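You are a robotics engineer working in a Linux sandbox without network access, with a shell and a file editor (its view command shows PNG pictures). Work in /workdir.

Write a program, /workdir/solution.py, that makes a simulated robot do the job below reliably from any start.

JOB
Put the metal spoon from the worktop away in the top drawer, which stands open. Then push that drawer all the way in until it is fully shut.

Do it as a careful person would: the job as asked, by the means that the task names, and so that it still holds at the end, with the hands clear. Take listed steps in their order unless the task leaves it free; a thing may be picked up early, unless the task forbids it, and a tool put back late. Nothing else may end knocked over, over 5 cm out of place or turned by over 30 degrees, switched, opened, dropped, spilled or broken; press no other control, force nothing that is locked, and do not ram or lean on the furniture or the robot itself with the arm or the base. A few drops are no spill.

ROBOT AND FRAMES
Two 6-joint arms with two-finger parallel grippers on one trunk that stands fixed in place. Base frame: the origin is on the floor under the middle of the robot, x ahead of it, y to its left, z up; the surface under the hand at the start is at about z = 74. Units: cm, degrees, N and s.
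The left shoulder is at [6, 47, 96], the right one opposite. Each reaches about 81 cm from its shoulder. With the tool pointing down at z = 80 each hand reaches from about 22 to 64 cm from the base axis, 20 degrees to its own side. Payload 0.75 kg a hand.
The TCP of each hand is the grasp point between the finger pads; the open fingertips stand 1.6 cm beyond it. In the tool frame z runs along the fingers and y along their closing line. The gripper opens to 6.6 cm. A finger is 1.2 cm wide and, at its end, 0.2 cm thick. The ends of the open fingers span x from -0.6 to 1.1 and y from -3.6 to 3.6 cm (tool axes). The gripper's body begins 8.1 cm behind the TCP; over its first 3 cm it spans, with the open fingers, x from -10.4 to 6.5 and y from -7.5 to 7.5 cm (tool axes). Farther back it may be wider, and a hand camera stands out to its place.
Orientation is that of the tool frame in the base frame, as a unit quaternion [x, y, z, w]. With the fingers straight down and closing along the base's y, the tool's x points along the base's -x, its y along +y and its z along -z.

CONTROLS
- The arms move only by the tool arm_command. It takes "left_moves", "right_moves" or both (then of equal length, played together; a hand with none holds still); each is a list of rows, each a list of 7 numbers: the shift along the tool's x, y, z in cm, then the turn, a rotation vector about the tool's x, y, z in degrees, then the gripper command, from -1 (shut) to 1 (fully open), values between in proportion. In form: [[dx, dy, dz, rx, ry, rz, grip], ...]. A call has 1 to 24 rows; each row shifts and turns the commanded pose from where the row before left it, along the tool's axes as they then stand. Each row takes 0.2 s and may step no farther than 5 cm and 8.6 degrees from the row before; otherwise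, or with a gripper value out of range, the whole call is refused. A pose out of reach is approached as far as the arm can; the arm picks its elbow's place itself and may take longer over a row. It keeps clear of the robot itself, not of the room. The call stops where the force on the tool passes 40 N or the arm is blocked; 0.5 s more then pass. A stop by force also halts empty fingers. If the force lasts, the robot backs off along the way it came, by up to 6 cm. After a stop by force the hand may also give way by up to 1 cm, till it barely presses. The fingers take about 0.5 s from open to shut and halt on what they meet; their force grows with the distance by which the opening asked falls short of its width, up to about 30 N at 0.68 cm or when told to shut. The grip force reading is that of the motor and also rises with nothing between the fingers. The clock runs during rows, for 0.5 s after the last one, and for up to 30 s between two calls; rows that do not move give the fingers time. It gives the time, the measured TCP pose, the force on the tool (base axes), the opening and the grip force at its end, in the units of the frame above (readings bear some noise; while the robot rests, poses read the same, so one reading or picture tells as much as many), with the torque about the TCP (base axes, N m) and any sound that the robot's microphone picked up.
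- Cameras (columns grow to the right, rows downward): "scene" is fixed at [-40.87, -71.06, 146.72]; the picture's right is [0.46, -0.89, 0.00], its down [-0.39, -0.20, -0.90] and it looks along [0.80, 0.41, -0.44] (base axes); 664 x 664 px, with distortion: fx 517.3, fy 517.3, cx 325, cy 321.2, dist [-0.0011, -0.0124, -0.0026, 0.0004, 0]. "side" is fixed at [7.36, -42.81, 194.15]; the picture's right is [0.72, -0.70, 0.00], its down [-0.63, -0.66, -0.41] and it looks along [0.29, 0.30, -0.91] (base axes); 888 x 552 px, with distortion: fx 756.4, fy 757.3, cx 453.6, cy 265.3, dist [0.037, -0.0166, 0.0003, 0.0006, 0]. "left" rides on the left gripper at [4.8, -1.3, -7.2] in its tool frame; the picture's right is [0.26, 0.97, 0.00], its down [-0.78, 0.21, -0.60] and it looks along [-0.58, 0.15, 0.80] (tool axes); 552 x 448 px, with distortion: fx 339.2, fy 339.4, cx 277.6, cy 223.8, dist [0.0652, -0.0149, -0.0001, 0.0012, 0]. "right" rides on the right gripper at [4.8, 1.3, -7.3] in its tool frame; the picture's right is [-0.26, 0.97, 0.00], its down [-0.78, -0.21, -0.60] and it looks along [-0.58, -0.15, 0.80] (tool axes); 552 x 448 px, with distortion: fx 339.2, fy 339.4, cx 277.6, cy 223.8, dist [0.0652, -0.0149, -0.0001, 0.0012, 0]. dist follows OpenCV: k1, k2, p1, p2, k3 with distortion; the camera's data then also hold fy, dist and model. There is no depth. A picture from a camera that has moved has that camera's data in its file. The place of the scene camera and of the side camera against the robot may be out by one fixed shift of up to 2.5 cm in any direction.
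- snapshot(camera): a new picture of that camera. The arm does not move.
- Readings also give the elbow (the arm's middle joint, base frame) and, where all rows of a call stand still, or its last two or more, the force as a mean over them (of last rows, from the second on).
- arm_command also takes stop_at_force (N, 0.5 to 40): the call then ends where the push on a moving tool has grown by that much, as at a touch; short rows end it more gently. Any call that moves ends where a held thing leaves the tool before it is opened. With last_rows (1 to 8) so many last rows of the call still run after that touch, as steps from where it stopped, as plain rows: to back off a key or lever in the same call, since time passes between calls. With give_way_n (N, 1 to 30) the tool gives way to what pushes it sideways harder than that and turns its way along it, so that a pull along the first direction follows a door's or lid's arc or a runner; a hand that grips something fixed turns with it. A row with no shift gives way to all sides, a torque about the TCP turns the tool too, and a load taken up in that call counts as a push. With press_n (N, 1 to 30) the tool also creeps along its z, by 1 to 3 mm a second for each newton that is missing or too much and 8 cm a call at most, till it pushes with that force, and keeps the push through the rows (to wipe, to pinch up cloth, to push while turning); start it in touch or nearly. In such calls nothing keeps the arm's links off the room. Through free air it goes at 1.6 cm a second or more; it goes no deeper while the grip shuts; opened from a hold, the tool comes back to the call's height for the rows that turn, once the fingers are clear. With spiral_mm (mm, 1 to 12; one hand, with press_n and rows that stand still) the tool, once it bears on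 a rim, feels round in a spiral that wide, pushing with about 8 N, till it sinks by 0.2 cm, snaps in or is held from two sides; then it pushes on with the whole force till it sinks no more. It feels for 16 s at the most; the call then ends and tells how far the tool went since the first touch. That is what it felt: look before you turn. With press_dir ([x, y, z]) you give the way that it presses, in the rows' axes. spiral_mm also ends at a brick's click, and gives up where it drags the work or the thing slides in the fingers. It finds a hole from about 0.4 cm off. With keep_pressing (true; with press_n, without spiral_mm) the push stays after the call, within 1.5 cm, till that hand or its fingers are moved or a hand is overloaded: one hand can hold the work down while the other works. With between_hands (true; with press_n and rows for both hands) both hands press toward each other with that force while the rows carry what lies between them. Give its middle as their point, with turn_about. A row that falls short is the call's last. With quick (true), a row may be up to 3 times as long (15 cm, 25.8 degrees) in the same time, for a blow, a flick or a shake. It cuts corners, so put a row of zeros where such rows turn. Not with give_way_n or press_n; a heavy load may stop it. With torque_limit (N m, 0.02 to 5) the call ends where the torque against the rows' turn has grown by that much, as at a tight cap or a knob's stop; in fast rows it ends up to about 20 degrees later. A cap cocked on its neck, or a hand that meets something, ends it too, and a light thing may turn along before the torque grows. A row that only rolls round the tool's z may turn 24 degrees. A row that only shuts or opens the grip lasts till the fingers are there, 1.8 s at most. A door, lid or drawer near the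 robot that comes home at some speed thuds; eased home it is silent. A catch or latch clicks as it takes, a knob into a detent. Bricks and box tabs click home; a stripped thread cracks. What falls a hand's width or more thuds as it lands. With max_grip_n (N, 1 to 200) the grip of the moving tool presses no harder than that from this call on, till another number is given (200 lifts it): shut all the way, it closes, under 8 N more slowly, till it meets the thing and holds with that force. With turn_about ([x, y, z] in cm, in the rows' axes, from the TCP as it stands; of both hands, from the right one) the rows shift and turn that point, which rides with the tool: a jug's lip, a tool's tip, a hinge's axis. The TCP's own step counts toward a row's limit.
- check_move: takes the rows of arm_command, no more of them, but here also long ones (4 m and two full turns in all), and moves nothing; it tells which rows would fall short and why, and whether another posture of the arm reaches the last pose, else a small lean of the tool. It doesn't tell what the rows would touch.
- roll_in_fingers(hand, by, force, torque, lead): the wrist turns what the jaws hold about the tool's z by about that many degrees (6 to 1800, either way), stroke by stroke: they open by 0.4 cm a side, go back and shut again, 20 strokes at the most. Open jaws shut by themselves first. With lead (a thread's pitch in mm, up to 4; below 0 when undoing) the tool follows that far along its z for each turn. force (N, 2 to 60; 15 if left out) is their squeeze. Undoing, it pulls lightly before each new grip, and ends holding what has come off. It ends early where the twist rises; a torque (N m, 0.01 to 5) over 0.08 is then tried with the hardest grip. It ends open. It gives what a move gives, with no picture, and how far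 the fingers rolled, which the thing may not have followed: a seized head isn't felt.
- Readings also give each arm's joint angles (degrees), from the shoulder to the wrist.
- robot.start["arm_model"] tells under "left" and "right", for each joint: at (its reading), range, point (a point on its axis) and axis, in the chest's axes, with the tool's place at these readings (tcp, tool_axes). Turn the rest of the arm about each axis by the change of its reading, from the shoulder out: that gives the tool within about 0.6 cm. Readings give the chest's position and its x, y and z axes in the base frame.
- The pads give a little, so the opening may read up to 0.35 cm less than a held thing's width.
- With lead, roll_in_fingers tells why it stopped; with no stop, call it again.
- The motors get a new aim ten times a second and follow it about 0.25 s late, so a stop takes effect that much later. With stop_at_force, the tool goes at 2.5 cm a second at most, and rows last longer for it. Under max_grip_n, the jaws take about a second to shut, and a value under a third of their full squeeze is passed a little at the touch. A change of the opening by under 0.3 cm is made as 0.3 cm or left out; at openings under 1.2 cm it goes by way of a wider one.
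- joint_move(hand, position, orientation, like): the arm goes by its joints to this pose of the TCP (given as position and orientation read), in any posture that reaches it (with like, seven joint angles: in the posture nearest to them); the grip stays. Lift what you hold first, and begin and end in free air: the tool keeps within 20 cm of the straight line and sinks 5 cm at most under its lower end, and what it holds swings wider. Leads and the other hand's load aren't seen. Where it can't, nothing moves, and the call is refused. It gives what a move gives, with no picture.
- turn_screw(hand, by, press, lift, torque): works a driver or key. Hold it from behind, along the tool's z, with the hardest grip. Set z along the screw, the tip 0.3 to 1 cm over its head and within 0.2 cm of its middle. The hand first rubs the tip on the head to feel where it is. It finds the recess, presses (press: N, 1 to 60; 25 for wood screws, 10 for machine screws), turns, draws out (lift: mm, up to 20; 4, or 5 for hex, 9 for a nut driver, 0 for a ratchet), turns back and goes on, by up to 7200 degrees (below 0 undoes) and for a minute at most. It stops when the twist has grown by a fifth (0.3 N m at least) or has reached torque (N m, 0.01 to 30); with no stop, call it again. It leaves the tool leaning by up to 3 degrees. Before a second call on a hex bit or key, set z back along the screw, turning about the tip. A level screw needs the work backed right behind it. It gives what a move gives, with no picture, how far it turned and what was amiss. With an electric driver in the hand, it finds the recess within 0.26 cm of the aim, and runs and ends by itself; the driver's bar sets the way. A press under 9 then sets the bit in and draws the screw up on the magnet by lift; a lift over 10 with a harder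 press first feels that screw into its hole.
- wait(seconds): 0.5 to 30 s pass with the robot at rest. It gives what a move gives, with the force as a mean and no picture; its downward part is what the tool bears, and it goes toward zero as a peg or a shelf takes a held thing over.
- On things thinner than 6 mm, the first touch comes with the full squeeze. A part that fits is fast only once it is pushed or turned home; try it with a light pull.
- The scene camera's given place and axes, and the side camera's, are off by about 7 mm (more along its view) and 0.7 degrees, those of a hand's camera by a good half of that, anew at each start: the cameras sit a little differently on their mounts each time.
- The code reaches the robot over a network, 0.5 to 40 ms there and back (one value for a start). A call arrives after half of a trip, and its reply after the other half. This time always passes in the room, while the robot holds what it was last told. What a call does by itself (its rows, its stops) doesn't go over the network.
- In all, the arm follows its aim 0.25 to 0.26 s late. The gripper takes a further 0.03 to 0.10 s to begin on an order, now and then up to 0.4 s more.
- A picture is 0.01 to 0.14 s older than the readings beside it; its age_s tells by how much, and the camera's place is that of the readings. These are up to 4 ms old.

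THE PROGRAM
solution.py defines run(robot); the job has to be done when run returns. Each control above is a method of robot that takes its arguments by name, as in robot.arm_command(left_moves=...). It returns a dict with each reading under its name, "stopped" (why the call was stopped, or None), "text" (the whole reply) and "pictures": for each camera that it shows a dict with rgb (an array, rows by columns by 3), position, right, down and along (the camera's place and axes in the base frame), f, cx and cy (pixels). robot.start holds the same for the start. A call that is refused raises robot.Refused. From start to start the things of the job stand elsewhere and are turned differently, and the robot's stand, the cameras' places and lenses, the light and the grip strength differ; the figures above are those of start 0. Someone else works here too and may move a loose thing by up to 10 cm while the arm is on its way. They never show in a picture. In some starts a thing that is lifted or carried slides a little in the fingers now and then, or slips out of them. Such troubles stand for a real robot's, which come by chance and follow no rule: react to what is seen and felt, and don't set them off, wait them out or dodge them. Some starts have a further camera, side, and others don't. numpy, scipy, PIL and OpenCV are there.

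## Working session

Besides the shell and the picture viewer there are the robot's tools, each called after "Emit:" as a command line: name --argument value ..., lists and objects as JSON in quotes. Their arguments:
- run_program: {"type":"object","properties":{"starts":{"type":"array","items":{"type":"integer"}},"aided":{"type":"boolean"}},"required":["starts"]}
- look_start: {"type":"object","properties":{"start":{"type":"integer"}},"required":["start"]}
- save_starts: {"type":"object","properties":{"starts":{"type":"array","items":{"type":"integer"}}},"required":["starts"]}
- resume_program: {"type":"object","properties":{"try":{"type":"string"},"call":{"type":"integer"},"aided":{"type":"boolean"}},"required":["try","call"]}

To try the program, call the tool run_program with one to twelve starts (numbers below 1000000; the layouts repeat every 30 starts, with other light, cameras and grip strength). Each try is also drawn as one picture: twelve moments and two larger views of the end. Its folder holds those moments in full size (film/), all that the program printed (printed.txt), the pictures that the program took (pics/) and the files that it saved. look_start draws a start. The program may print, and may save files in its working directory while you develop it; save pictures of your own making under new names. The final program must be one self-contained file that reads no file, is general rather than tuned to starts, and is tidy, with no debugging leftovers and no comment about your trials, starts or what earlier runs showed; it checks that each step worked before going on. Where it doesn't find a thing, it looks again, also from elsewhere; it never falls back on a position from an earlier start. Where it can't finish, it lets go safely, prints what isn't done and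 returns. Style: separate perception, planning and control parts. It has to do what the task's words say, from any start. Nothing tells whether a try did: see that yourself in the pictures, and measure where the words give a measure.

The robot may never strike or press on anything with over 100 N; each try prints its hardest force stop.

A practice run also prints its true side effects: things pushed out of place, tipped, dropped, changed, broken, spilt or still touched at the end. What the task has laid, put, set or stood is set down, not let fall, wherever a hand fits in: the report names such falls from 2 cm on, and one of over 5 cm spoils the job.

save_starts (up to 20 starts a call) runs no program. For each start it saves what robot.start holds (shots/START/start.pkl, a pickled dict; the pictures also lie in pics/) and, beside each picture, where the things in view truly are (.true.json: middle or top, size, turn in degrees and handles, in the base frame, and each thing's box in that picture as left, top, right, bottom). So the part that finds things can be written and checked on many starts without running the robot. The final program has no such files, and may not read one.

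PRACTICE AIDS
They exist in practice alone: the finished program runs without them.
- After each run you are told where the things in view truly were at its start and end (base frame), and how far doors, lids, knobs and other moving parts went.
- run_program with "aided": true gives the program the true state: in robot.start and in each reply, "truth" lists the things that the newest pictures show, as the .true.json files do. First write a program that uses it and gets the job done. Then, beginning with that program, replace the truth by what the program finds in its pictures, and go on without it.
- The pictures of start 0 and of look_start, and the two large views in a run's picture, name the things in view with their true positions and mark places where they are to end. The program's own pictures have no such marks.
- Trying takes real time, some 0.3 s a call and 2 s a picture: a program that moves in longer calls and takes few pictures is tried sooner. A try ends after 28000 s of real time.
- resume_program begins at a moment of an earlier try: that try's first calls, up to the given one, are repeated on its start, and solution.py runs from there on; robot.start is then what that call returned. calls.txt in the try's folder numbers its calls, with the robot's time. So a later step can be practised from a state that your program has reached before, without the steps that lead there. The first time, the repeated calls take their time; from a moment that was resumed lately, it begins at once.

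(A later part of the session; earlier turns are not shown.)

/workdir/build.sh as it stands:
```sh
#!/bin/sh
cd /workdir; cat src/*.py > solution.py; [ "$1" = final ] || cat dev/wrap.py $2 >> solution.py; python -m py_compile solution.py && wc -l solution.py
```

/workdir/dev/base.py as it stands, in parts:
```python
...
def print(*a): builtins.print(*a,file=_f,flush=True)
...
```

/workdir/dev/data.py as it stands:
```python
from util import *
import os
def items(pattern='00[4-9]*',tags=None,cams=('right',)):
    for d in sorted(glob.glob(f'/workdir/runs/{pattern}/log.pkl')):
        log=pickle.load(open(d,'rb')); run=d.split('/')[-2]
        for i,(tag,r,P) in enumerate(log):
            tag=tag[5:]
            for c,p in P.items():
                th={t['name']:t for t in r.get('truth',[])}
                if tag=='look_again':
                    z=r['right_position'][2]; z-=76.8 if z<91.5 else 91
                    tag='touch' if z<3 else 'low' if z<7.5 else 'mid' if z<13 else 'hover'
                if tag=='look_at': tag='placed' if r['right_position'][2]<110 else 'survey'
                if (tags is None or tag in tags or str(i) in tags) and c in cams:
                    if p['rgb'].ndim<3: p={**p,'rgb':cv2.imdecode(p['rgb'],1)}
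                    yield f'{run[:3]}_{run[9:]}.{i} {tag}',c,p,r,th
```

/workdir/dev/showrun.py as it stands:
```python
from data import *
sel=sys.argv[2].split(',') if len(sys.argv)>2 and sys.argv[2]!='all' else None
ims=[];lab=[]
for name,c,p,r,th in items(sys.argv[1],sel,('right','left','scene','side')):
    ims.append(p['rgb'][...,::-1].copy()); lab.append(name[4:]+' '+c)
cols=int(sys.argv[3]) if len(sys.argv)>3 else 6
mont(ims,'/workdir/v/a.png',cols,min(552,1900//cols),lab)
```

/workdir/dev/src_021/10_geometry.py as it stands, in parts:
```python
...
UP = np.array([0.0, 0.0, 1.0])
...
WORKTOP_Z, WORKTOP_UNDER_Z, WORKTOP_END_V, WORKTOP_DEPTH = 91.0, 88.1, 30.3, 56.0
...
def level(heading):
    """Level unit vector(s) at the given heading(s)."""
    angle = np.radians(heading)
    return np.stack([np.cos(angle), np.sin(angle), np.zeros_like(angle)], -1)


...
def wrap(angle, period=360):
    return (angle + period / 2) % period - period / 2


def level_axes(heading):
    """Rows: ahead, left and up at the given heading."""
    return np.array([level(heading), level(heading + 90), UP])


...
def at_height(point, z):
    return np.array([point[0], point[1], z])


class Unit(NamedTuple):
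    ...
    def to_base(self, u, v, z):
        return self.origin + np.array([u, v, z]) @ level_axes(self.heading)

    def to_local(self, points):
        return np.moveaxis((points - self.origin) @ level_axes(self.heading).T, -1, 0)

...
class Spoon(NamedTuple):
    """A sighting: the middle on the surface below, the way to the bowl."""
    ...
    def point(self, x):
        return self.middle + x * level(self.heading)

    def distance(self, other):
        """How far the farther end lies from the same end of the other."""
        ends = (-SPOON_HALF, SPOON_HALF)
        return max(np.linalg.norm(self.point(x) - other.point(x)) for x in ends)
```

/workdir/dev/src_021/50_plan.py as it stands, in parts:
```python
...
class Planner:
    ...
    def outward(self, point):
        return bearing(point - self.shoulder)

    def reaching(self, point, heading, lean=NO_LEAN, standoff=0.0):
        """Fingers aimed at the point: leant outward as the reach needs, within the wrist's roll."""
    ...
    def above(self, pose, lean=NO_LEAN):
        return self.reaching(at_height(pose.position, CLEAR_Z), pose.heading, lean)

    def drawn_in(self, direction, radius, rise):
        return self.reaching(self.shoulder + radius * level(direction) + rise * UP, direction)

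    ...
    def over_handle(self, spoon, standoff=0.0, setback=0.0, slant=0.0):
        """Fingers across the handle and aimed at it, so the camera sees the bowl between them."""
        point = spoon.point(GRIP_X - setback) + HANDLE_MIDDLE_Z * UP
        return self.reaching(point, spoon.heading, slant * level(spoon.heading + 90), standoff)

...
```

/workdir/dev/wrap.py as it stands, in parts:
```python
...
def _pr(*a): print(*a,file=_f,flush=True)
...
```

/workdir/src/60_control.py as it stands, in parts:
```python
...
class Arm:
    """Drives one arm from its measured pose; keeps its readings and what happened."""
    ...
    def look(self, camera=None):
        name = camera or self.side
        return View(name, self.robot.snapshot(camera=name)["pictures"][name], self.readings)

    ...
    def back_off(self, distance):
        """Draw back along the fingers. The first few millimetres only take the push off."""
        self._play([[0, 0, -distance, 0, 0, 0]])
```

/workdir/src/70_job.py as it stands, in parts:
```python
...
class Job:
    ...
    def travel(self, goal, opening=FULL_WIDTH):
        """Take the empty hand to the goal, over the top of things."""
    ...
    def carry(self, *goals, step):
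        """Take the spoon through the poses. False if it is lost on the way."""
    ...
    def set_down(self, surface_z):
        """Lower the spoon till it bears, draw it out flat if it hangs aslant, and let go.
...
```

Emit:
resume_program --try "021_start8110" --call 21 --aided true

```text
start 8110: the program ran to its end; ended at 127 s after 58 calls; force stops 0; side effects: none; picture: runs/024_start8110/film.png
truly, at the start (base frame, cm): spoon middle [48.9, -46.7, 91.9], turned 61.0 degrees; top sink unit drawer inside top [58.4, -15.3, 76.8], turned -135.0 degrees; top sink unit drawer middle [53.7, -10.6, 78.7], slid to 32.0 (shut 0.0, open 47.5); tub of dish soap paste middle [64.1, -48.5, 92.7], turned -135.0 degrees
truly, at the end (base frame, cm): spoon middle [66.7, -35.8, 77.7], turned 43.0 degrees; top sink unit drawer middle [76.3, -33.3, 78.7], slid to -0.0 (shut 0.0, open 47.5)
truly, parts that move: top sink unit drawer slides from 0 (shut) to 475 (open) mm: 320 at the start, 0 to 320.5 on the way, -0 at the end; tap spout turns from 0 (shut) to 60 (open) degrees: 0 at the start, 0 to 0 on the way, 0 at the end; second sink unit drawer slides from 0 (shut) to 475 (open) mm: 0 at the start, 0 to 0 on the way, 0 at the end; third sink unit drawer slides from 0 (shut) to 475 (open) mm: 0 at the start, 0 to 0 on the way, 0 at the end
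start keys ['stopped', 'text', 'clock', 'left_position', 'left_orientation', 'left_force', 'left_wrist_torque', 'left_gripper_width', 'left_finger_force', 'left_joint angles', 'left_elbow', 'right_position', 'right_orientation', 'right_force', 'right_wrist_torque', 'right_gripper_width', 'right_finger_force', 'right_joint angles', 'right_elbow', 'chest position', 'chest axes', 'taken', 'truth', 'pictures', 'arm_model'] ['right']
The spoon lies in the top drawer, and the drawer is shut.
```

```bash
cd /workdir; cut -c1-210 runs/024_start8110/trace.txt | sed -n 1,42p; cd dev; python showrun.py '024_start8110' all 6
```

```text
locate_unit.move             t=23.6 p=[23.57, 29.39, 111.95] h=-45 ln=0 F=[-4.  6. -3.] w=6.6 q7=0 dr=32.0 sp=[58.3, -43.8, 91.9],54.0,0 tub=[64.1, -48.5, 92.7] 
locate_unit.travel.move      t=26.5 p=[30.26, -23.13, 118.75] h=45 ln=1 F=[ -6.  -6. -12.] w=6.6 q7=-0 dr=32.0 sp=[58.3, -43.8, 91.9],54.0,0 tub=[64.1, -48.5, 92.7] 
    [4] find_unit [ 58.75 -16.83   0.  ] -44.8 32.0 support=1292 ratio=0.77
    [5] find_spoon None
    [6] find_spoon None
look_at.travel.move          t=31.6 p=[30.01, -55.41, 117.88] h=-19 ln=1 F=[ -9.   4. -11.] w=6.6 q7=-1 dr=32.0 sp=[58.3, -43.8, 91.9],54.0,0 tub=[64.1, -48.5, 92.7] 
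    [7] find_spoon None
look_at.travel.move          t=33.6 p=[32.76, -46.05, 118.13] h=2 ln=0 F=[-10.   0. -12.] w=6.6 q7=-0 dr=32.0 sp=[58.3, -43.8, 91.9],54.0,0 tub=[64.1, -48.5, 92.7] 
    [8] find_spoon [ 56.16 -43.41  91.  ] 50 score=0.54
approach.travel.move         t=36.3 p=[51.64, -48.31, 108.98] h=50 ln=0 F=[-20.   1.  -9.] w=6.6 q7=-52 dr=32.0 sp=[58.3, -43.8, 91.9],54.0,0 tub=[64.1, -48.5, 92.7] 
    [9] find_spoon [ 57.39 -43.6   91.  ] 52 score=0.60
pick_up.approach.move        t=38.8 p=[56.07, -46.24, 101.33] h=52 ln=0 F=[-17.  -0.  -6.] w=6.6 q7=-51 dr=32.0 sp=[58.3, -43.8, 91.9],54.0,0 tub=[64.1, -48.5, 92.7] 
    [10] find_spoon [ 57.61 -43.89  91.  ] 54 score=0.65
pick_up.approach.move        t=41.2 p=[57.91, -43.12, 96.29] h=54 ln=1 F=[-18.  -2.  -4.] w=6.6 q7=-50 dr=32.0 sp=[58.3, -43.8, 91.9],54.0,0 tub=[64.1, -48.5, 92.7] 
    [11] find_spoon [ 57.93 -43.93  91.  ] 55 score=0.65
pick_up.touch_down.set_opening t=43.1 p=[58.12, -43.04, 96.19] h=54 ln=0 F=[5. 0. 4.] w=4.29 q7=-50 dr=32.0 sp=[58.3, -43.8, 91.9],54.0,0 tub=[64.1, -48.5, 92.7] 
pick_up.touch_down.press     t=45.2 p=[58.19, -43.04, 95.87] h=54 ln=1 F=[6. 1. 9.] w=4.29 q7=-50 dr=32.0 sp=[58.3, -43.8, 91.9],54.0,0 tub=[64.1, -48.5, 92.7] 
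pick_up.touch_down.press     t=47.3 p=[58.24, -43.04, 95.85] h=54 ln=1 F=[16.  2. 15.] w=4.27 q7=-50 dr=32.0 sp=[58.3, -43.8, 91.9],54.0,0 tub=[64.1, -48.5, 92.7] 
pick_up.touch_down.back_off  t=48.0 p=[57.9, -43.05, 96.06] h=54 ln=0 F=[-19.  -3.  -7.] w=4.29 q7=-50 dr=32.0 sp=[58.3, -43.8, 91.9],54.0,0 tub=[64.1, -48.5, 92.7] 
pick_up.touch_down.set_opening t=49.4 p=[57.93, -42.98, 96.42] h=54 ln=0 F=[-22.  -2.  -5.] w=2.0 q7=-50 dr=32.0 sp=[58.3, -43.8, 91.9],54.0,0 tub=[64.1, -48.5, 92.7] 
pick_up.touch_down.press     t=51.5 p=[58.12, -42.98, 94.4] h=54 ln=0 F=[ 4. -0.  6.] w=2.0 q7=-50 dr=32.0 sp=[58.3, -43.8, 91.9],54.0,0 tub=[64.1, -48.5, 92.7] 
pick_up.touch_down.press     t=53.6 p=[58.14, -42.98, 92.64] h=54 ln=0 F=[10.  1. 17.] w=2.02 q7=-50 dr=32.0 sp=[58.3, -43.8, 91.9],54.0,0 tub=[64.1, -48.5, 92.7] 
pick_up.touch_down.press     t=55.7 p=[58.14, -42.98, 92.64] h=54 ln=1 F=[ 5.  1. 13.] w=2.02 q7=-50 dr=32.0 sp=[58.3, -43.8, 91.9],54.0,0 tub=[64.1, -48.5, 92.7] 
    [12] find_spoon None
pick_up.back_off             t=57.1 p=[58.12, -42.97, 92.65] h=54 ln=0 F=[-10.  -0.   3.] w=2.0 q7=-50 dr=32.0 sp=[58.3, -43.8, 91.9],54.0,0 tub=[64.1, -48.5, 92.7] 
pick_up.set_opening          t=58.6 p=[58.1, -42.95, 92.63] h=54 ln=0 F=[-4. -0.  3.] w=0.42 q7=-50 dr=32.0 sp=[57.8, -43.5, 91.9],51.0,12 tub=[64.1, -48.5, 92.7] 
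pick_up.carry.move           t=60.4 p=[58.01, -42.95, 99.43] h=54 ln=1 F=[-20.  -1.  -8.] w=0.4 q7=-50 dr=32.0 sp=[57.7, -43.5, 98.7],51.0,11 tub=[64.1, -48.5, 92.7] 
lay_in_drawer.carry.move     t=64.7 p=[43.78, -13.52, 98.68] h=46 ln=1 F=[-7. -6. -8.] w=0.4 q7=-4 dr=32.0 sp=[43.3, -13.5, 98.0],43.0,11 tub=[64.1, -48.5, 92.7] 
lay_in_drawer.carry.move     t=66.9 p=[44.05, -12.84, 88.83] h=45 ln=2 F=[ 0. -1.  4.] w=0.4 q7=-3 dr=32.0 sp=[43.5, -12.8, 88.1],43.0,11 tub=[64.1, -48.5, 92.7] 
lay_in_drawer.set_down.press t=69.0 p=[44.05, -12.83, 86.38] h=45 ln=2 F=[4. 2. 5.] w=0.4 q7=-3 dr=32.0 sp=[43.5, -12.8, 85.7],43.0,11 tub=[64.1, -48.5, 92.7] 
lay_in_drawer.set_down.press t=71.2 p=[44.06, -12.76, 83.98] h=45 ln=2 F=[4. 2. 4.] w=0.4 q7=-3 dr=32.0 sp=[43.5, -12.7, 83.3],43.0,11 tub=[64.1, -48.5, 92.7] 
lay_in_drawer.set_down.press t=73.3 p=[44.08, -12.76, 81.51] h=45 ln=2 F=[4. 3. 5.] w=0.4 q7=-3 dr=32.0 sp=[43.5, -12.7, 80.8],43.0,11 tub=[64.1, -48.5, 92.7] 
lay_in_drawer.set_down.press t=75.4 p=[44.06, -12.77, 79.09] h=45 ln=2 F=[3. 3. 4.] w=0.4 q7=-3 dr=32.0 sp=[43.5, -12.7, 78.4],43.0,11 tub=[64.1, -48.5, 92.7] 
lay_in_drawer.set_down.press t=77.5 p=[44.11, -12.73, 78.33] h=45 ln=2 F=[ 2.  1. 11.] w=0.4 q7=-3 dr=32.0 sp=[43.6, -12.7, 77.6],43.0,12 tub=[64.1, -48.5, 92.7] 
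lay_in_drawer.set_down.press t=79.6 p=[44.1, -12.73, 78.33] h=45 ln=2 F=[ 4.  1. 10.] w=0.4 q7=-3 dr=32.0 sp=[43.6, -12.7, 77.6],43.0,12 tub=[64.1, -48.5, 92.7] 
lay_in_drawer.set_down.back_off t=80.3 p=[44.1, -12.73, 78.33] h=45 ln=2 F=[2. 1. 7.] w=0.4 q7=-3 dr=32.0 sp=[43.6, -12.7, 77.6],43.0,12 tub=[64.1, -48.5, 92.7] 
lay_in_drawer.set_down.set_opening t=82.5 p=[44.26, -12.87, 78.35] h=45 ln=2 F=[-2. -2.  0.] w=2.99 q7=-3 dr=32.05 sp=[43.5, -12.6, 77.6],43.0,14 tub=[64.1, -48.5, 92.7] 
travel.rise.move             t=86.0 p=[43.94, -12.68, 98.9] h=45 ln=2 F=[-6. -6. -8.] w=2.99 q7=-3 dr=32.05 sp=[43.5, -12.6, 77.6],43.0,14 tub=[64.1, -48.5, 92.7] 
look_at.travel.move          t=87.5 p=[35.52, -20.63, 104.01] h=42 ln=0 F=[12. 10.  6.] w=6.6 q7=-0 dr=32.05 sp=[43.5, -12.6, 77.6],43.0,14 tub=[64.1, -48.5, 92.7] 
    [13] find_spoon [ 42.6  -13.86  76.8 ] 42 score=0.64
shut_drawer.travel.move      t=91.6 p=[23.52, -2.67, 83.86] h=45 ln=25 F=[-0.  4.  5.] w=0.0 q7=40 dr=32.05 sp=[43.5, -12.6, 77.6],43.0,14 tub=[64.1, -48.5, 92.7] 
shut_drawer.move             t=96.9 p=[38.61, -18.02, 82.07] h=45 ln=49 F=[-3.  4.  3.] w=0.0 q7=42 dr=16.44 sp=[54.6, -23.7, 77.6],43.0,14 tub=[64.1, -48.5, 92.7] 
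```

View /workdir/v/a.png

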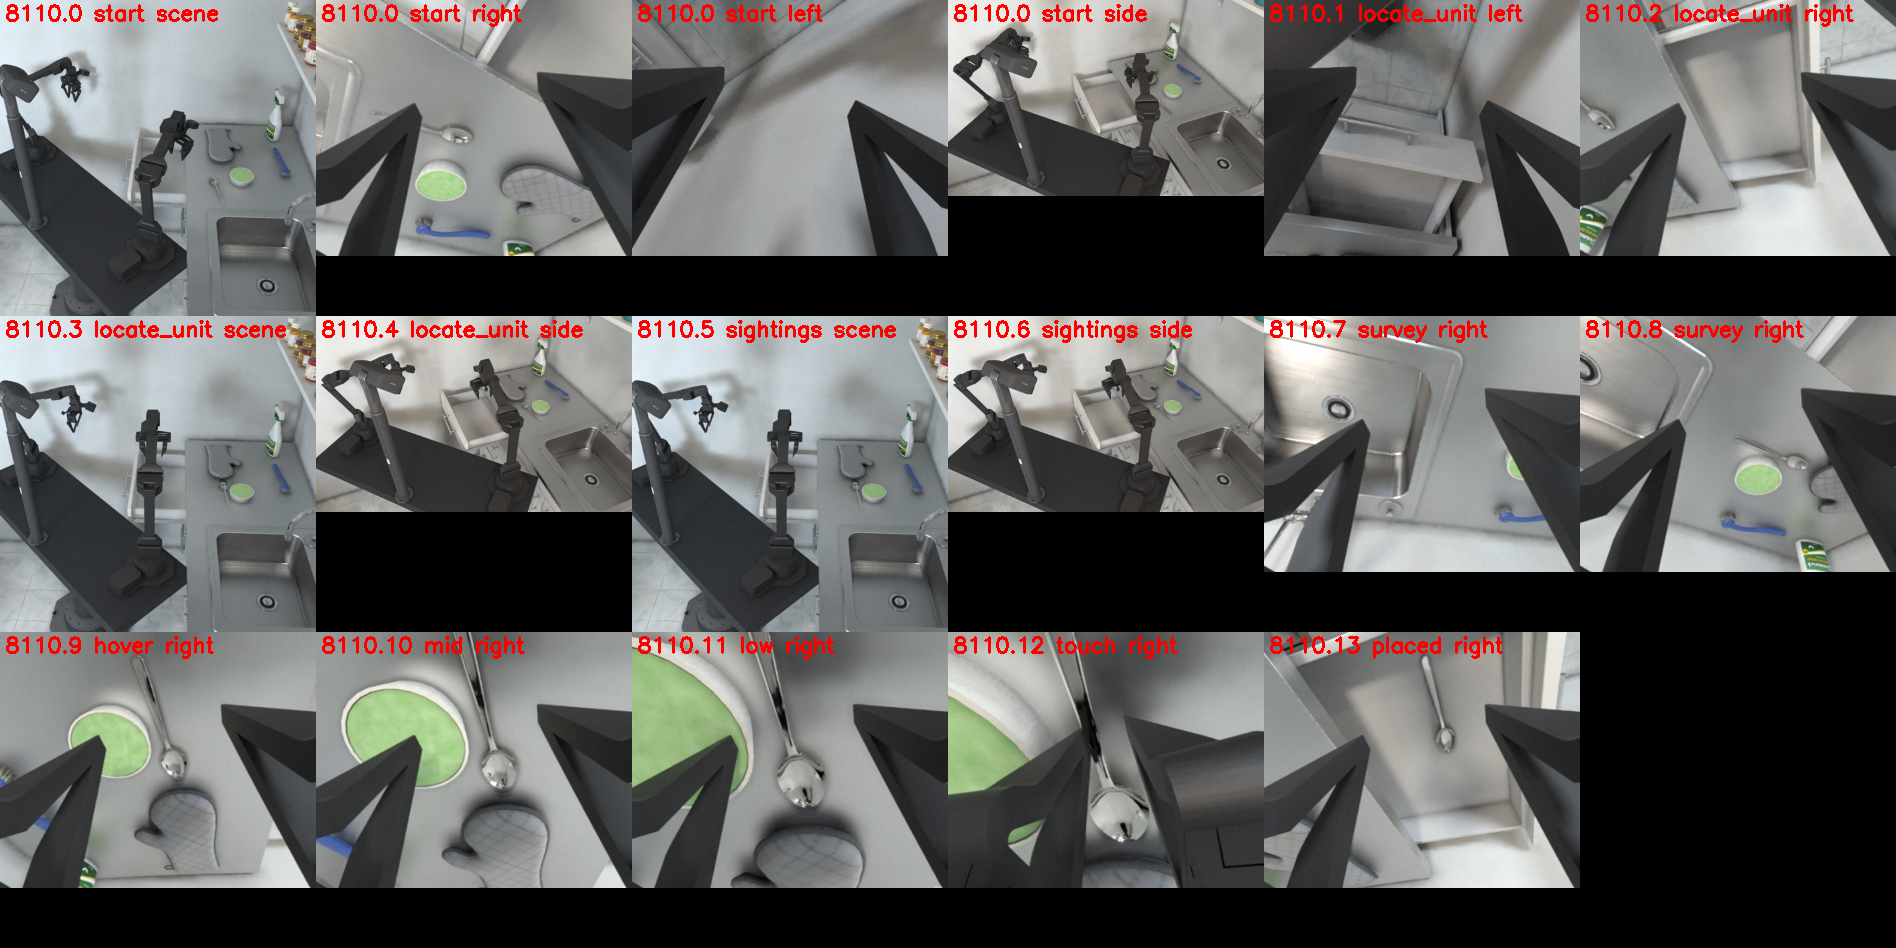

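```bash
cd /workdir; cat > dev/x_tub.py <<'E'

# ---- dev experiment: the robot itself first lays the spoon right beside the tub or the glove
def _gap(c):
    s=_T['spoon']; h=s['yaw']; d=np.array(c)-s['centre']; a,b,_=level_axes(h)@d
    return f'gap={abs(b)-5.7:.1f}@{a:.1f}'
def _target(job,rng):
    U=job.unit; tub=_T.get('tub of dish soap paste')
    for _ in range(20000):
        kind=rng.choice(['tub','tub','glove']) if tub else 'glove'
        c,r=(np.array(tub['centre']),5.7) if kind=='tub' else (U.to_base(18.0,0.0,91),7.0)
        a=rng.uniform(-180,180); g=rng.uniform(0.7,2.8); side=rng.choice([-1,1]); x=rng.uniform(-1.5,2.5)
        if kind=='glove' and abs(wrap(a-(U.heading-105)))>45: continue
        p=at_height(c,91)+(r+g)*level(a); h=a+90*side
        sp=Spoon(p-x*level(h),h,1); d=job.plan.distance(sp.middle)
        pts=np.array([sp.point(x) for x in np.linspace(-9.5,9.5,11)]); uu,vv,_=U.to_local(pts)
        if uu.min()<0.5 or ((uu>7)&(vv<-38)).any() or d>62 or abs(wrap(h-job.plan.outward(sp.middle)))>165: continue
        if kind=='tub' and ((uu>10)&(vv>-8)).any(): continue
        if kind=='glove' and tub and np.hypot(*(pts-tub['centre'])[:,:2].T).min()<8: continue
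        _pr('TARGET',kind,sp.middle,round(h),'d',round(d,1),'g',round(g,1)); return sp,kind,g,c,a
_put=Job.put_spoon_away
def _put2(job):
    global RELEASE_OPENING
    rng=np.random.default_rng(int(job.start['pictures']['scene']['rgb'].sum())); lay=Job.lay_in_drawer; pick=Job.pick_up
    class Placed(Exception): pass
    n=[0]; ops=[]; so=Arm.set_opening; t0=[None]
    def seto(s,o): ops.append(o); so(s,o)
    def count(s,*a): n[0]+=1; return pick(s,*a)
    tubc=lambda: np.array(_T.get('tub of dish soap paste',{}).get('centre',[0,0,0]))
    def place(s,_):
        global RELEASE_OPENING
        if t0[0] is not None: print(f'{n[0]} att, openings {ops}, w={s.arm.width}, tub moved {np.linalg.norm(tubc()-t0[0]):.1f}')
        n[0]=0
        if s.left==0: return lay(s,False)
        sp,kind,g,c,a=_target(s,rng); goal=s.plan.over_handle(sp); goal=s.plan.reaching(goal.position,goal.heading,-14*level(a))
        s.carry(s.plan.above(goal,goal.lean),step=2.0)
        up=s.plan.reaching(goal.position+4*UP,goal.heading,-14*level(a)); s.carry(up,step=1.5)
        miss=(sp.middle-_T['spoon']['centre'])*[1,1,0]; s.carry(up._replace(position=up.position+miss),step=1.0)
        RELEASE_OPENING=1.3; s.set_down(WORKTOP_Z); RELEASE_OPENING=3.0
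        s.arm.back_off(4.5); s.travel(s.plan.drawn_in(45,34,23)); s.arm.look('scene'); _pr('PLACED')
        print(kind,_gap(tubc()) if kind=='tub' else f'g~{g:.1f}',f'd={s.plan.distance(sp.middle):.0f} z={_T["spoon"]["centre"][2]}',end=': '); ops.clear(); t0[0]=tubc(); raise Placed
    Job.lay_in_drawer=place; Job.pick_up=count; Arm.set_opening=seto
    try:
        for job.left in (3,2,1,0):
            with contextlib.suppress(Placed): _put(job)
    finally: Job.lay_in_drawer=lay; Job.pick_up=pick
Job.put_spoon_away=_put2
E
./build.sh "" dev/x_tub.py
```

```text
1058 solution.py
```

Emit:
run_program --starts '[2,3,4,12,14,16,17,20]' --aided true

```text
start 2: the program ran to its end; ended at 266 s after 157 calls; force stops 0; side effects: none; picture: runs/025_start2/film.png
truly, at the start (base frame, cm): spoon middle [41.0, -49.2, 91.9], turned 123.0 degrees; top sink unit drawer inside top [58.4, -15.3, 76.8], turned -135.0 degrees; top sink unit drawer middle [53.7, -10.6, 78.7], slid to 32.0 (shut 0.0, open 47.5); tub of dish soap paste middle [64.3, -48.7, 92.7], turned -135.0 degrees
truly, at the end (base frame, cm): spoon middle [65.7, -36.3, 77.7], turned 44.0 degrees; top sink unit drawer middle [76.3, -33.3, 78.7], slid to -0.0 (shut 0.0, open 47.5)
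truly, parts that move: top sink unit drawer slides from 0 (shut) to 475 (open) mm: 320 at the start, -0 to 320 on the way, -0 at the end; tap spout turns from 0 (shut) to 60 (open) degrees: 0 at the start, 0 to 0 on the way, 0 at the end; second sink unit drawer slides from 0 (shut) to 475 (open) mm: 0 at the start, 0 to 0 on the way, 0 at the end; third sink unit drawer slides from 0 (shut) to 475 (open) mm: 0 at the start, 0 to 0 on the way, 0 at the end
tub gap=2.0@-0.6 d=56 z=91.9: 1 att, openings [4.3, 0], w=0.4, tub moved 0.7
tub gap=1.3@-1.4 d=56 z=91.9: 1 att, openings [4.3, 2.0, 0], w=0.29, tub moved 0.2
tub gap=2.0@1.7 d=53 z=91.9: 1 att, openings [4.3, 2.0, 0], w=0.34, tub moved 0.3
The spoon lies in the top drawer, and the drawer is shut.

start 3: the program ran to its end; ended at 282 s after 167 calls; force stops 0; side effects: soap tub was pushed out of place; picture: runs/025_start3/film.png
truly, at the start (base frame, cm): spoon middle [52.2, -36.3, 91.9], turned -133.0 degrees; top sink unit drawer inside top [58.4, -15.3, 76.8], turned -135.0 degrees; top sink unit drawer middle [53.7, -10.6, 78.7], slid to 32.0 (shut 0.0, open 47.5); tub of dish soap paste middle [64.6, -49.0, 92.7], turned -135.0 degrees; oven glove middle [78.7, -24.8, 92.4], turned -130.0 degrees
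truly, at the end (base frame, cm): spoon middle [65.0, -37.5, 77.7], turned 50.0 degrees; top sink unit drawer middle [76.3, -33.3, 78.7], slid to -0.0 (shut 0.0, open 47.5)
truly, parts that move: top sink unit drawer slides from 0 (shut) to 475 (open) mm: 320 at the start, -0 to 320 on the way, -0 at the end; second sink unit drawer slides from 0 (shut) to 475 (open) mm: 0 at the start, 0 to 0 on the way, 0 at the end; tap spout turns from 0 (shut) to 60 (open) degrees: 0 at the start, 0 to 0 on the way, 0 at the end; third sink unit drawer slides from 0 (shut) to 475 (open) mm: 0 at the start, 0 to 0 on the way, 0 at the end
tub gap=2.0@3.9 d=62 z=91.9: 1 att, openings [4.3, 0], w=0.31, tub moved 2.1
tub gap=2.5@0.6 d=53 z=91.9: 1 att, openings [4.3, 2.0, 5.6, 0], w=0.35, tub moved 2.7
tub gap=2.5@0.4 d=59 z=91.9: 1 att, openings [4.3, 2.0, 5.6, 2.6, 0], w=0.31, tub moved 0.2
The spoon lies in the top drawer, and the drawer is shut.

start 4: the program ran to its end; ended at 288 s after 173 calls; force stops 0; side effects: spoon tipped; picture: runs/025_start4/film.png
truly, at the start (base frame, cm): spoon middle [42.7, -46.5, 91.9], turned 10.0 degrees; top sink unit drawer inside top [58.4, -15.3, 76.8], turned -135.0 degrees; top sink unit drawer middle [53.7, -10.6, 78.7], slid to 32.0 (shut 0.0, open 47.5); tub of dish soap paste middle [62.7, -47.2, 92.7], turned -135.0 degrees
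truly, at the end (base frame, cm): spoon middle [65.4, -36.5, 77.7], turned 46.0 degrees; top sink unit drawer middle [76.3, -33.3, 78.7], slid to -0.0 (shut 0.0, open 47.5)
truly, parts that move: top sink unit drawer slides from 0 (shut) to 475 (open) mm: 320 at the start, 0 to 321 on the way, -0 at the end; second sink unit drawer slides from 0 (shut) to 475 (open) mm: 0 at the start, 0 to 0 on the way, 0 at the end; third sink unit drawer slides from 0 (shut) to 475 (open) mm: 0 at the start, 0 to 0 on the way, 0 at the end
glove g~2.4 d=59 z=91.9: 1 att, openings [4.3, 0], w=0.34, tub moved 0.0
tub gap=2.8@-0.7 d=53 z=92.0: 1 att, openings [4.3, 2.0, 0], w=0.55, tub moved 0.4
tub gap=1.9@2.5 d=49 z=92.0: 2 att, openings [4.3, 2.0, 0, 4.3, 0], w=0.53, tub moved 2.2
The spoon lies in the top drawer, and the drawer is shut.

start 12: the program ran to its end; ended at 484 s after 291 calls; force stops 0; side effects: soap tub was pushed out of place; picture: runs/025_start12/film.png
truly, at the start (base frame, cm): spoon middle [40.5, -45.9, 91.9], turned -60.0 degrees; top sink unit drawer inside top [58.4, -15.3, 76.8], turned -135.0 degrees; top sink unit drawer middle [53.7, -10.6, 78.7], slid to 32.0 (shut 0.0, open 47.5); tub of dish soap paste middle [65.0, -49.4, 92.7], turned -135.0 degrees
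truly, at the end (base frame, cm): spoon middle [64.8, -37.2, 77.7], turned 45.0 degrees; top sink unit drawer middle [76.3, -33.3, 78.7], slid to -0.0 (shut 0.0, open 47.5)
truly, parts that move: top sink unit drawer slides from 0 (shut) to 475 (open) mm: 320 at the start, 0 to 320.1 on the way, -0 at the end; second sink unit drawer slides from 0 (shut) to 475 (open) mm: 0 at the start, 0 to 0 on the way, 0 at the end; third sink unit drawer slides from 0 (shut) to 475 (open) mm: 0 at the start, 0 to 0 on the way, 0 at the end
tub gap=2.6@1.0 d=52 z=91.9: 5 att, openings [4.3, 2.0, 5.6, 2.6, 4.3, 2.0, 5.6, 2.6, 4.3, 2.0, 5.6, 2.6, 4.3, 2.0, 5.6, 2.6, 4.3, 2.0, 5.6, 2.6, 0], w=0.26, tub moved 7.4
tub gap=2.3@-0.1 d=56 z=91.9: 1 att, openings [4.3, 0], w=0.29, tub moved 0.7
glove g~2.5 d=59 z=91.9: 1 att, openings [4.3, 0], w=0.34, tub moved 0.0
1 att, openings [4.3, 0, 3.0, 4.3, 0], w=0.35, tub moved 0.0
The spoon lies in the top drawer, and the drawer is shut.

start 14: the program ran to its end; ended at 314 s after 185 calls; force stops 0; side effects: none; picture: runs/025_start14/film.png
truly, at the start (base frame, cm): spoon middle [42.2, -37.3, 91.9], turned 52.0 degrees; top sink unit drawer inside top [58.4, -15.3, 76.8], turned -135.0 degrees; top sink unit drawer middle [53.7, -10.6, 78.7], slid to 32.0 (shut 0.0, open 47.5); tub of dish soap paste middle [64.1, -48.5, 92.7], turned -135.0 degrees; oven glove middle [78.7, -24.8, 92.4], turned -130.0 degrees
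truly, at the end (base frame, cm): top sink unit drawer middle [76.3, -33.3, 78.7], slid to -0.0 (shut 0.0, open 47.5)
truly, parts that move: top sink unit drawer slides from 0 (shut) to 475 (open) mm: 320 at the start, -0 to 320 on the way, -0 at the end; second sink unit drawer slides from 0 (shut) to 475 (open) mm: 0 at the start, 0 to 0 on the way, 0 at the end; tap spout turns from 0 (shut) to 60 (open) degrees: 0 at the start, 0 to 0 on the way, 0 at the end; third sink unit drawer slides from 0 (shut) to 475 (open) mm: 0 at the start, 0 to 0 on the way, 0 at the end
tub gap=2.8@0.9 d=54 z=91.9: 1 att, openings [4.3, 0], w=0.27, tub moved 1.4
tub gap=2.3@1.6 d=55 z=91.9: 1 att, openings [4.3, 2.0, 0], w=0.34, tub moved 0.1
glove g~2.5 d=59 z=91.9: 2 att, openings [4.3, 0, 3.0, 4.3, 0], w=0.08, tub moved 0.0
The spoon lies in the top drawer, and the drawer is shut.

start 16: the program ran to its end; ended at 248 s after 144 calls; force stops 0; side effects: none; picture: runs/025_start16/film.png
truly, at the start (base frame, cm): spoon middle [54.8, -38.5, 91.9], turned -114.0 degrees; top sink unit drawer inside top [61.9, -11.8, 76.8], turned -135.0 degrees; top sink unit drawer middle [57.2, -7.1, 78.7], slid to 32.0 (shut 0.0, open 47.5); tub of dish soap paste middle [67.3, -44.7, 92.7], turned -135.0 degrees
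truly, at the end (base frame, cm): spoon middle [70.0, -32.9, 77.7], turned 43.0 degrees; top sink unit drawer middle [79.9, -29.7, 78.7], slid to -0.0 (shut 0.0, open 47.5)
truly, parts that move: top sink unit drawer slides from 0 (shut) to 475 (open) mm: 320 at the start, -0 to 320 on the way, -0 at the end; second sink unit drawer slides from 0 (shut) to 475 (open) mm: 0 at the start, 0 to 0 on the way, 0 at the end; third sink unit drawer slides from 0 (shut) to 475 (open) mm: 0 at the start, 0 to 0 on the way, 0 at the end
tub gap=2.4@1.8 d=57 z=91.9: 1 att, openings [4.3, 2.0, 0], w=0.31, tub moved 0.4
tub gap=2.3@1.7 d=58 z=91.9: 1 att, openings [4.3, 2.0, 0], w=0.37, tub moved 0.3
tub gap=2.1@-1.3 d=58 z=91.9: 1 att, openings [4.3, 0], w=0.35, tub moved 0.9
The spoon lies in the top drawer, and the drawer is shut.

start 17: the program ran to its end; ended at 459 s after 313 calls; force stops 0; side effects: soap tub was pushed out of place; picture: runs/025_start17/film.png
truly, at the start (base frame, cm): spoon middle [50.6, -39.6, 91.9], turned 40.0 degrees; top sink unit drawer inside top [61.9, -11.8, 76.8], turned -135.0 degrees; top sink unit drawer middle [57.2, -7.1, 78.7], slid to 32.0 (shut 0.0, open 47.5); tub of dish soap paste middle [66.1, -43.5, 92.7], turned -135.0 degrees
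truly, at the end (base frame, cm): spoon middle [58.8, -32.6, 91.9], turned 32.0 degrees; top sink unit drawer inside top [61.9, -11.8, 76.8], turned -135.0 degrees; top sink unit drawer middle [57.2, -7.1, 78.7], slid to 32.0 (shut 0.0, open 47.5); tub of dish soap paste middle [62.9, -36.6, 92.7], turned -111.0 degrees
truly, parts that move: top sink unit drawer slides from 0 (shut) to 475 (open) mm: 320 at the start, 320 to 320 on the way, 320 at the end; second sink unit drawer slides from 0 (shut) to 475 (open) mm: 0 at the start, 0 to 0 on the way, 0 at the end; tap spout turns from 0 (shut) to 60 (open) degrees: 0 at the start, 0 to 0 on the way, 0 at the end
tub gap=2.5@1.6 d=55 z=91.9: 1 att, openings [4.3, 2.0, 0], w=0.28, tub moved 0.6
tub gap=1.8@2.6 d=60 z=91.9: 1 att, openings [4.3, 2.0, 5.6, 2.6, 0], w=0.31, tub moved 0.8
tub gap=2.1@0.6 d=57 z=91.9: Not done: put the spoon in the top drawer and shut the top drawer (the spoon could not be brought to the drawer).

start 20: the program ran to its end; ended at 271 s after 168 calls; force stops 0; side effects: none; picture: runs/025_start20/film.png
truly, at the start (base frame, cm): spoon middle [46.8, -44.5, 91.9], turned 17.0 degrees; top sink unit drawer inside top [61.9, -11.8, 76.8], turned -135.0 degrees; top sink unit drawer middle [57.2, -7.1, 78.7], slid to 32.0 (shut 0.0, open 47.5)
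truly, at the end (base frame, cm): spoon middle [69.1, -32.5, 77.7], turned 42.0 degrees; top sink unit drawer middle [79.9, -29.7, 78.7], slid to -0.0 (shut 0.0, open 47.5)
truly, parts that move: top sink unit drawer slides from 0 (shut) to 475 (open) mm: 320 at the start, -0 to 320 on the way, -0 at the end; second sink unit drawer slides from 0 (shut) to 475 (open) mm: 0 at the start, 0 to 0 on the way, 0 at the end; third sink unit drawer slides from 0 (shut) to 475 (open) mm: 0 at the start, 0 to 0 on the way, 0 at the end
tub gap=3.1@-0.1 d=61 z=91.9: 1 att, openings [4.3, 0], w=0.55, tub moved 0.0
tub gap=2.3@-0.2 d=61 z=91.9: 1 att, openings [4.3, 0], w=0.5, tub moved 0.0
tub gap=2.3@3.0 d=59 z=91.9: 1 att, openings [4.3, 0], w=0.4, tub moved 0.8
The spoon lies in the top drawer, and the drawer is shut.
```

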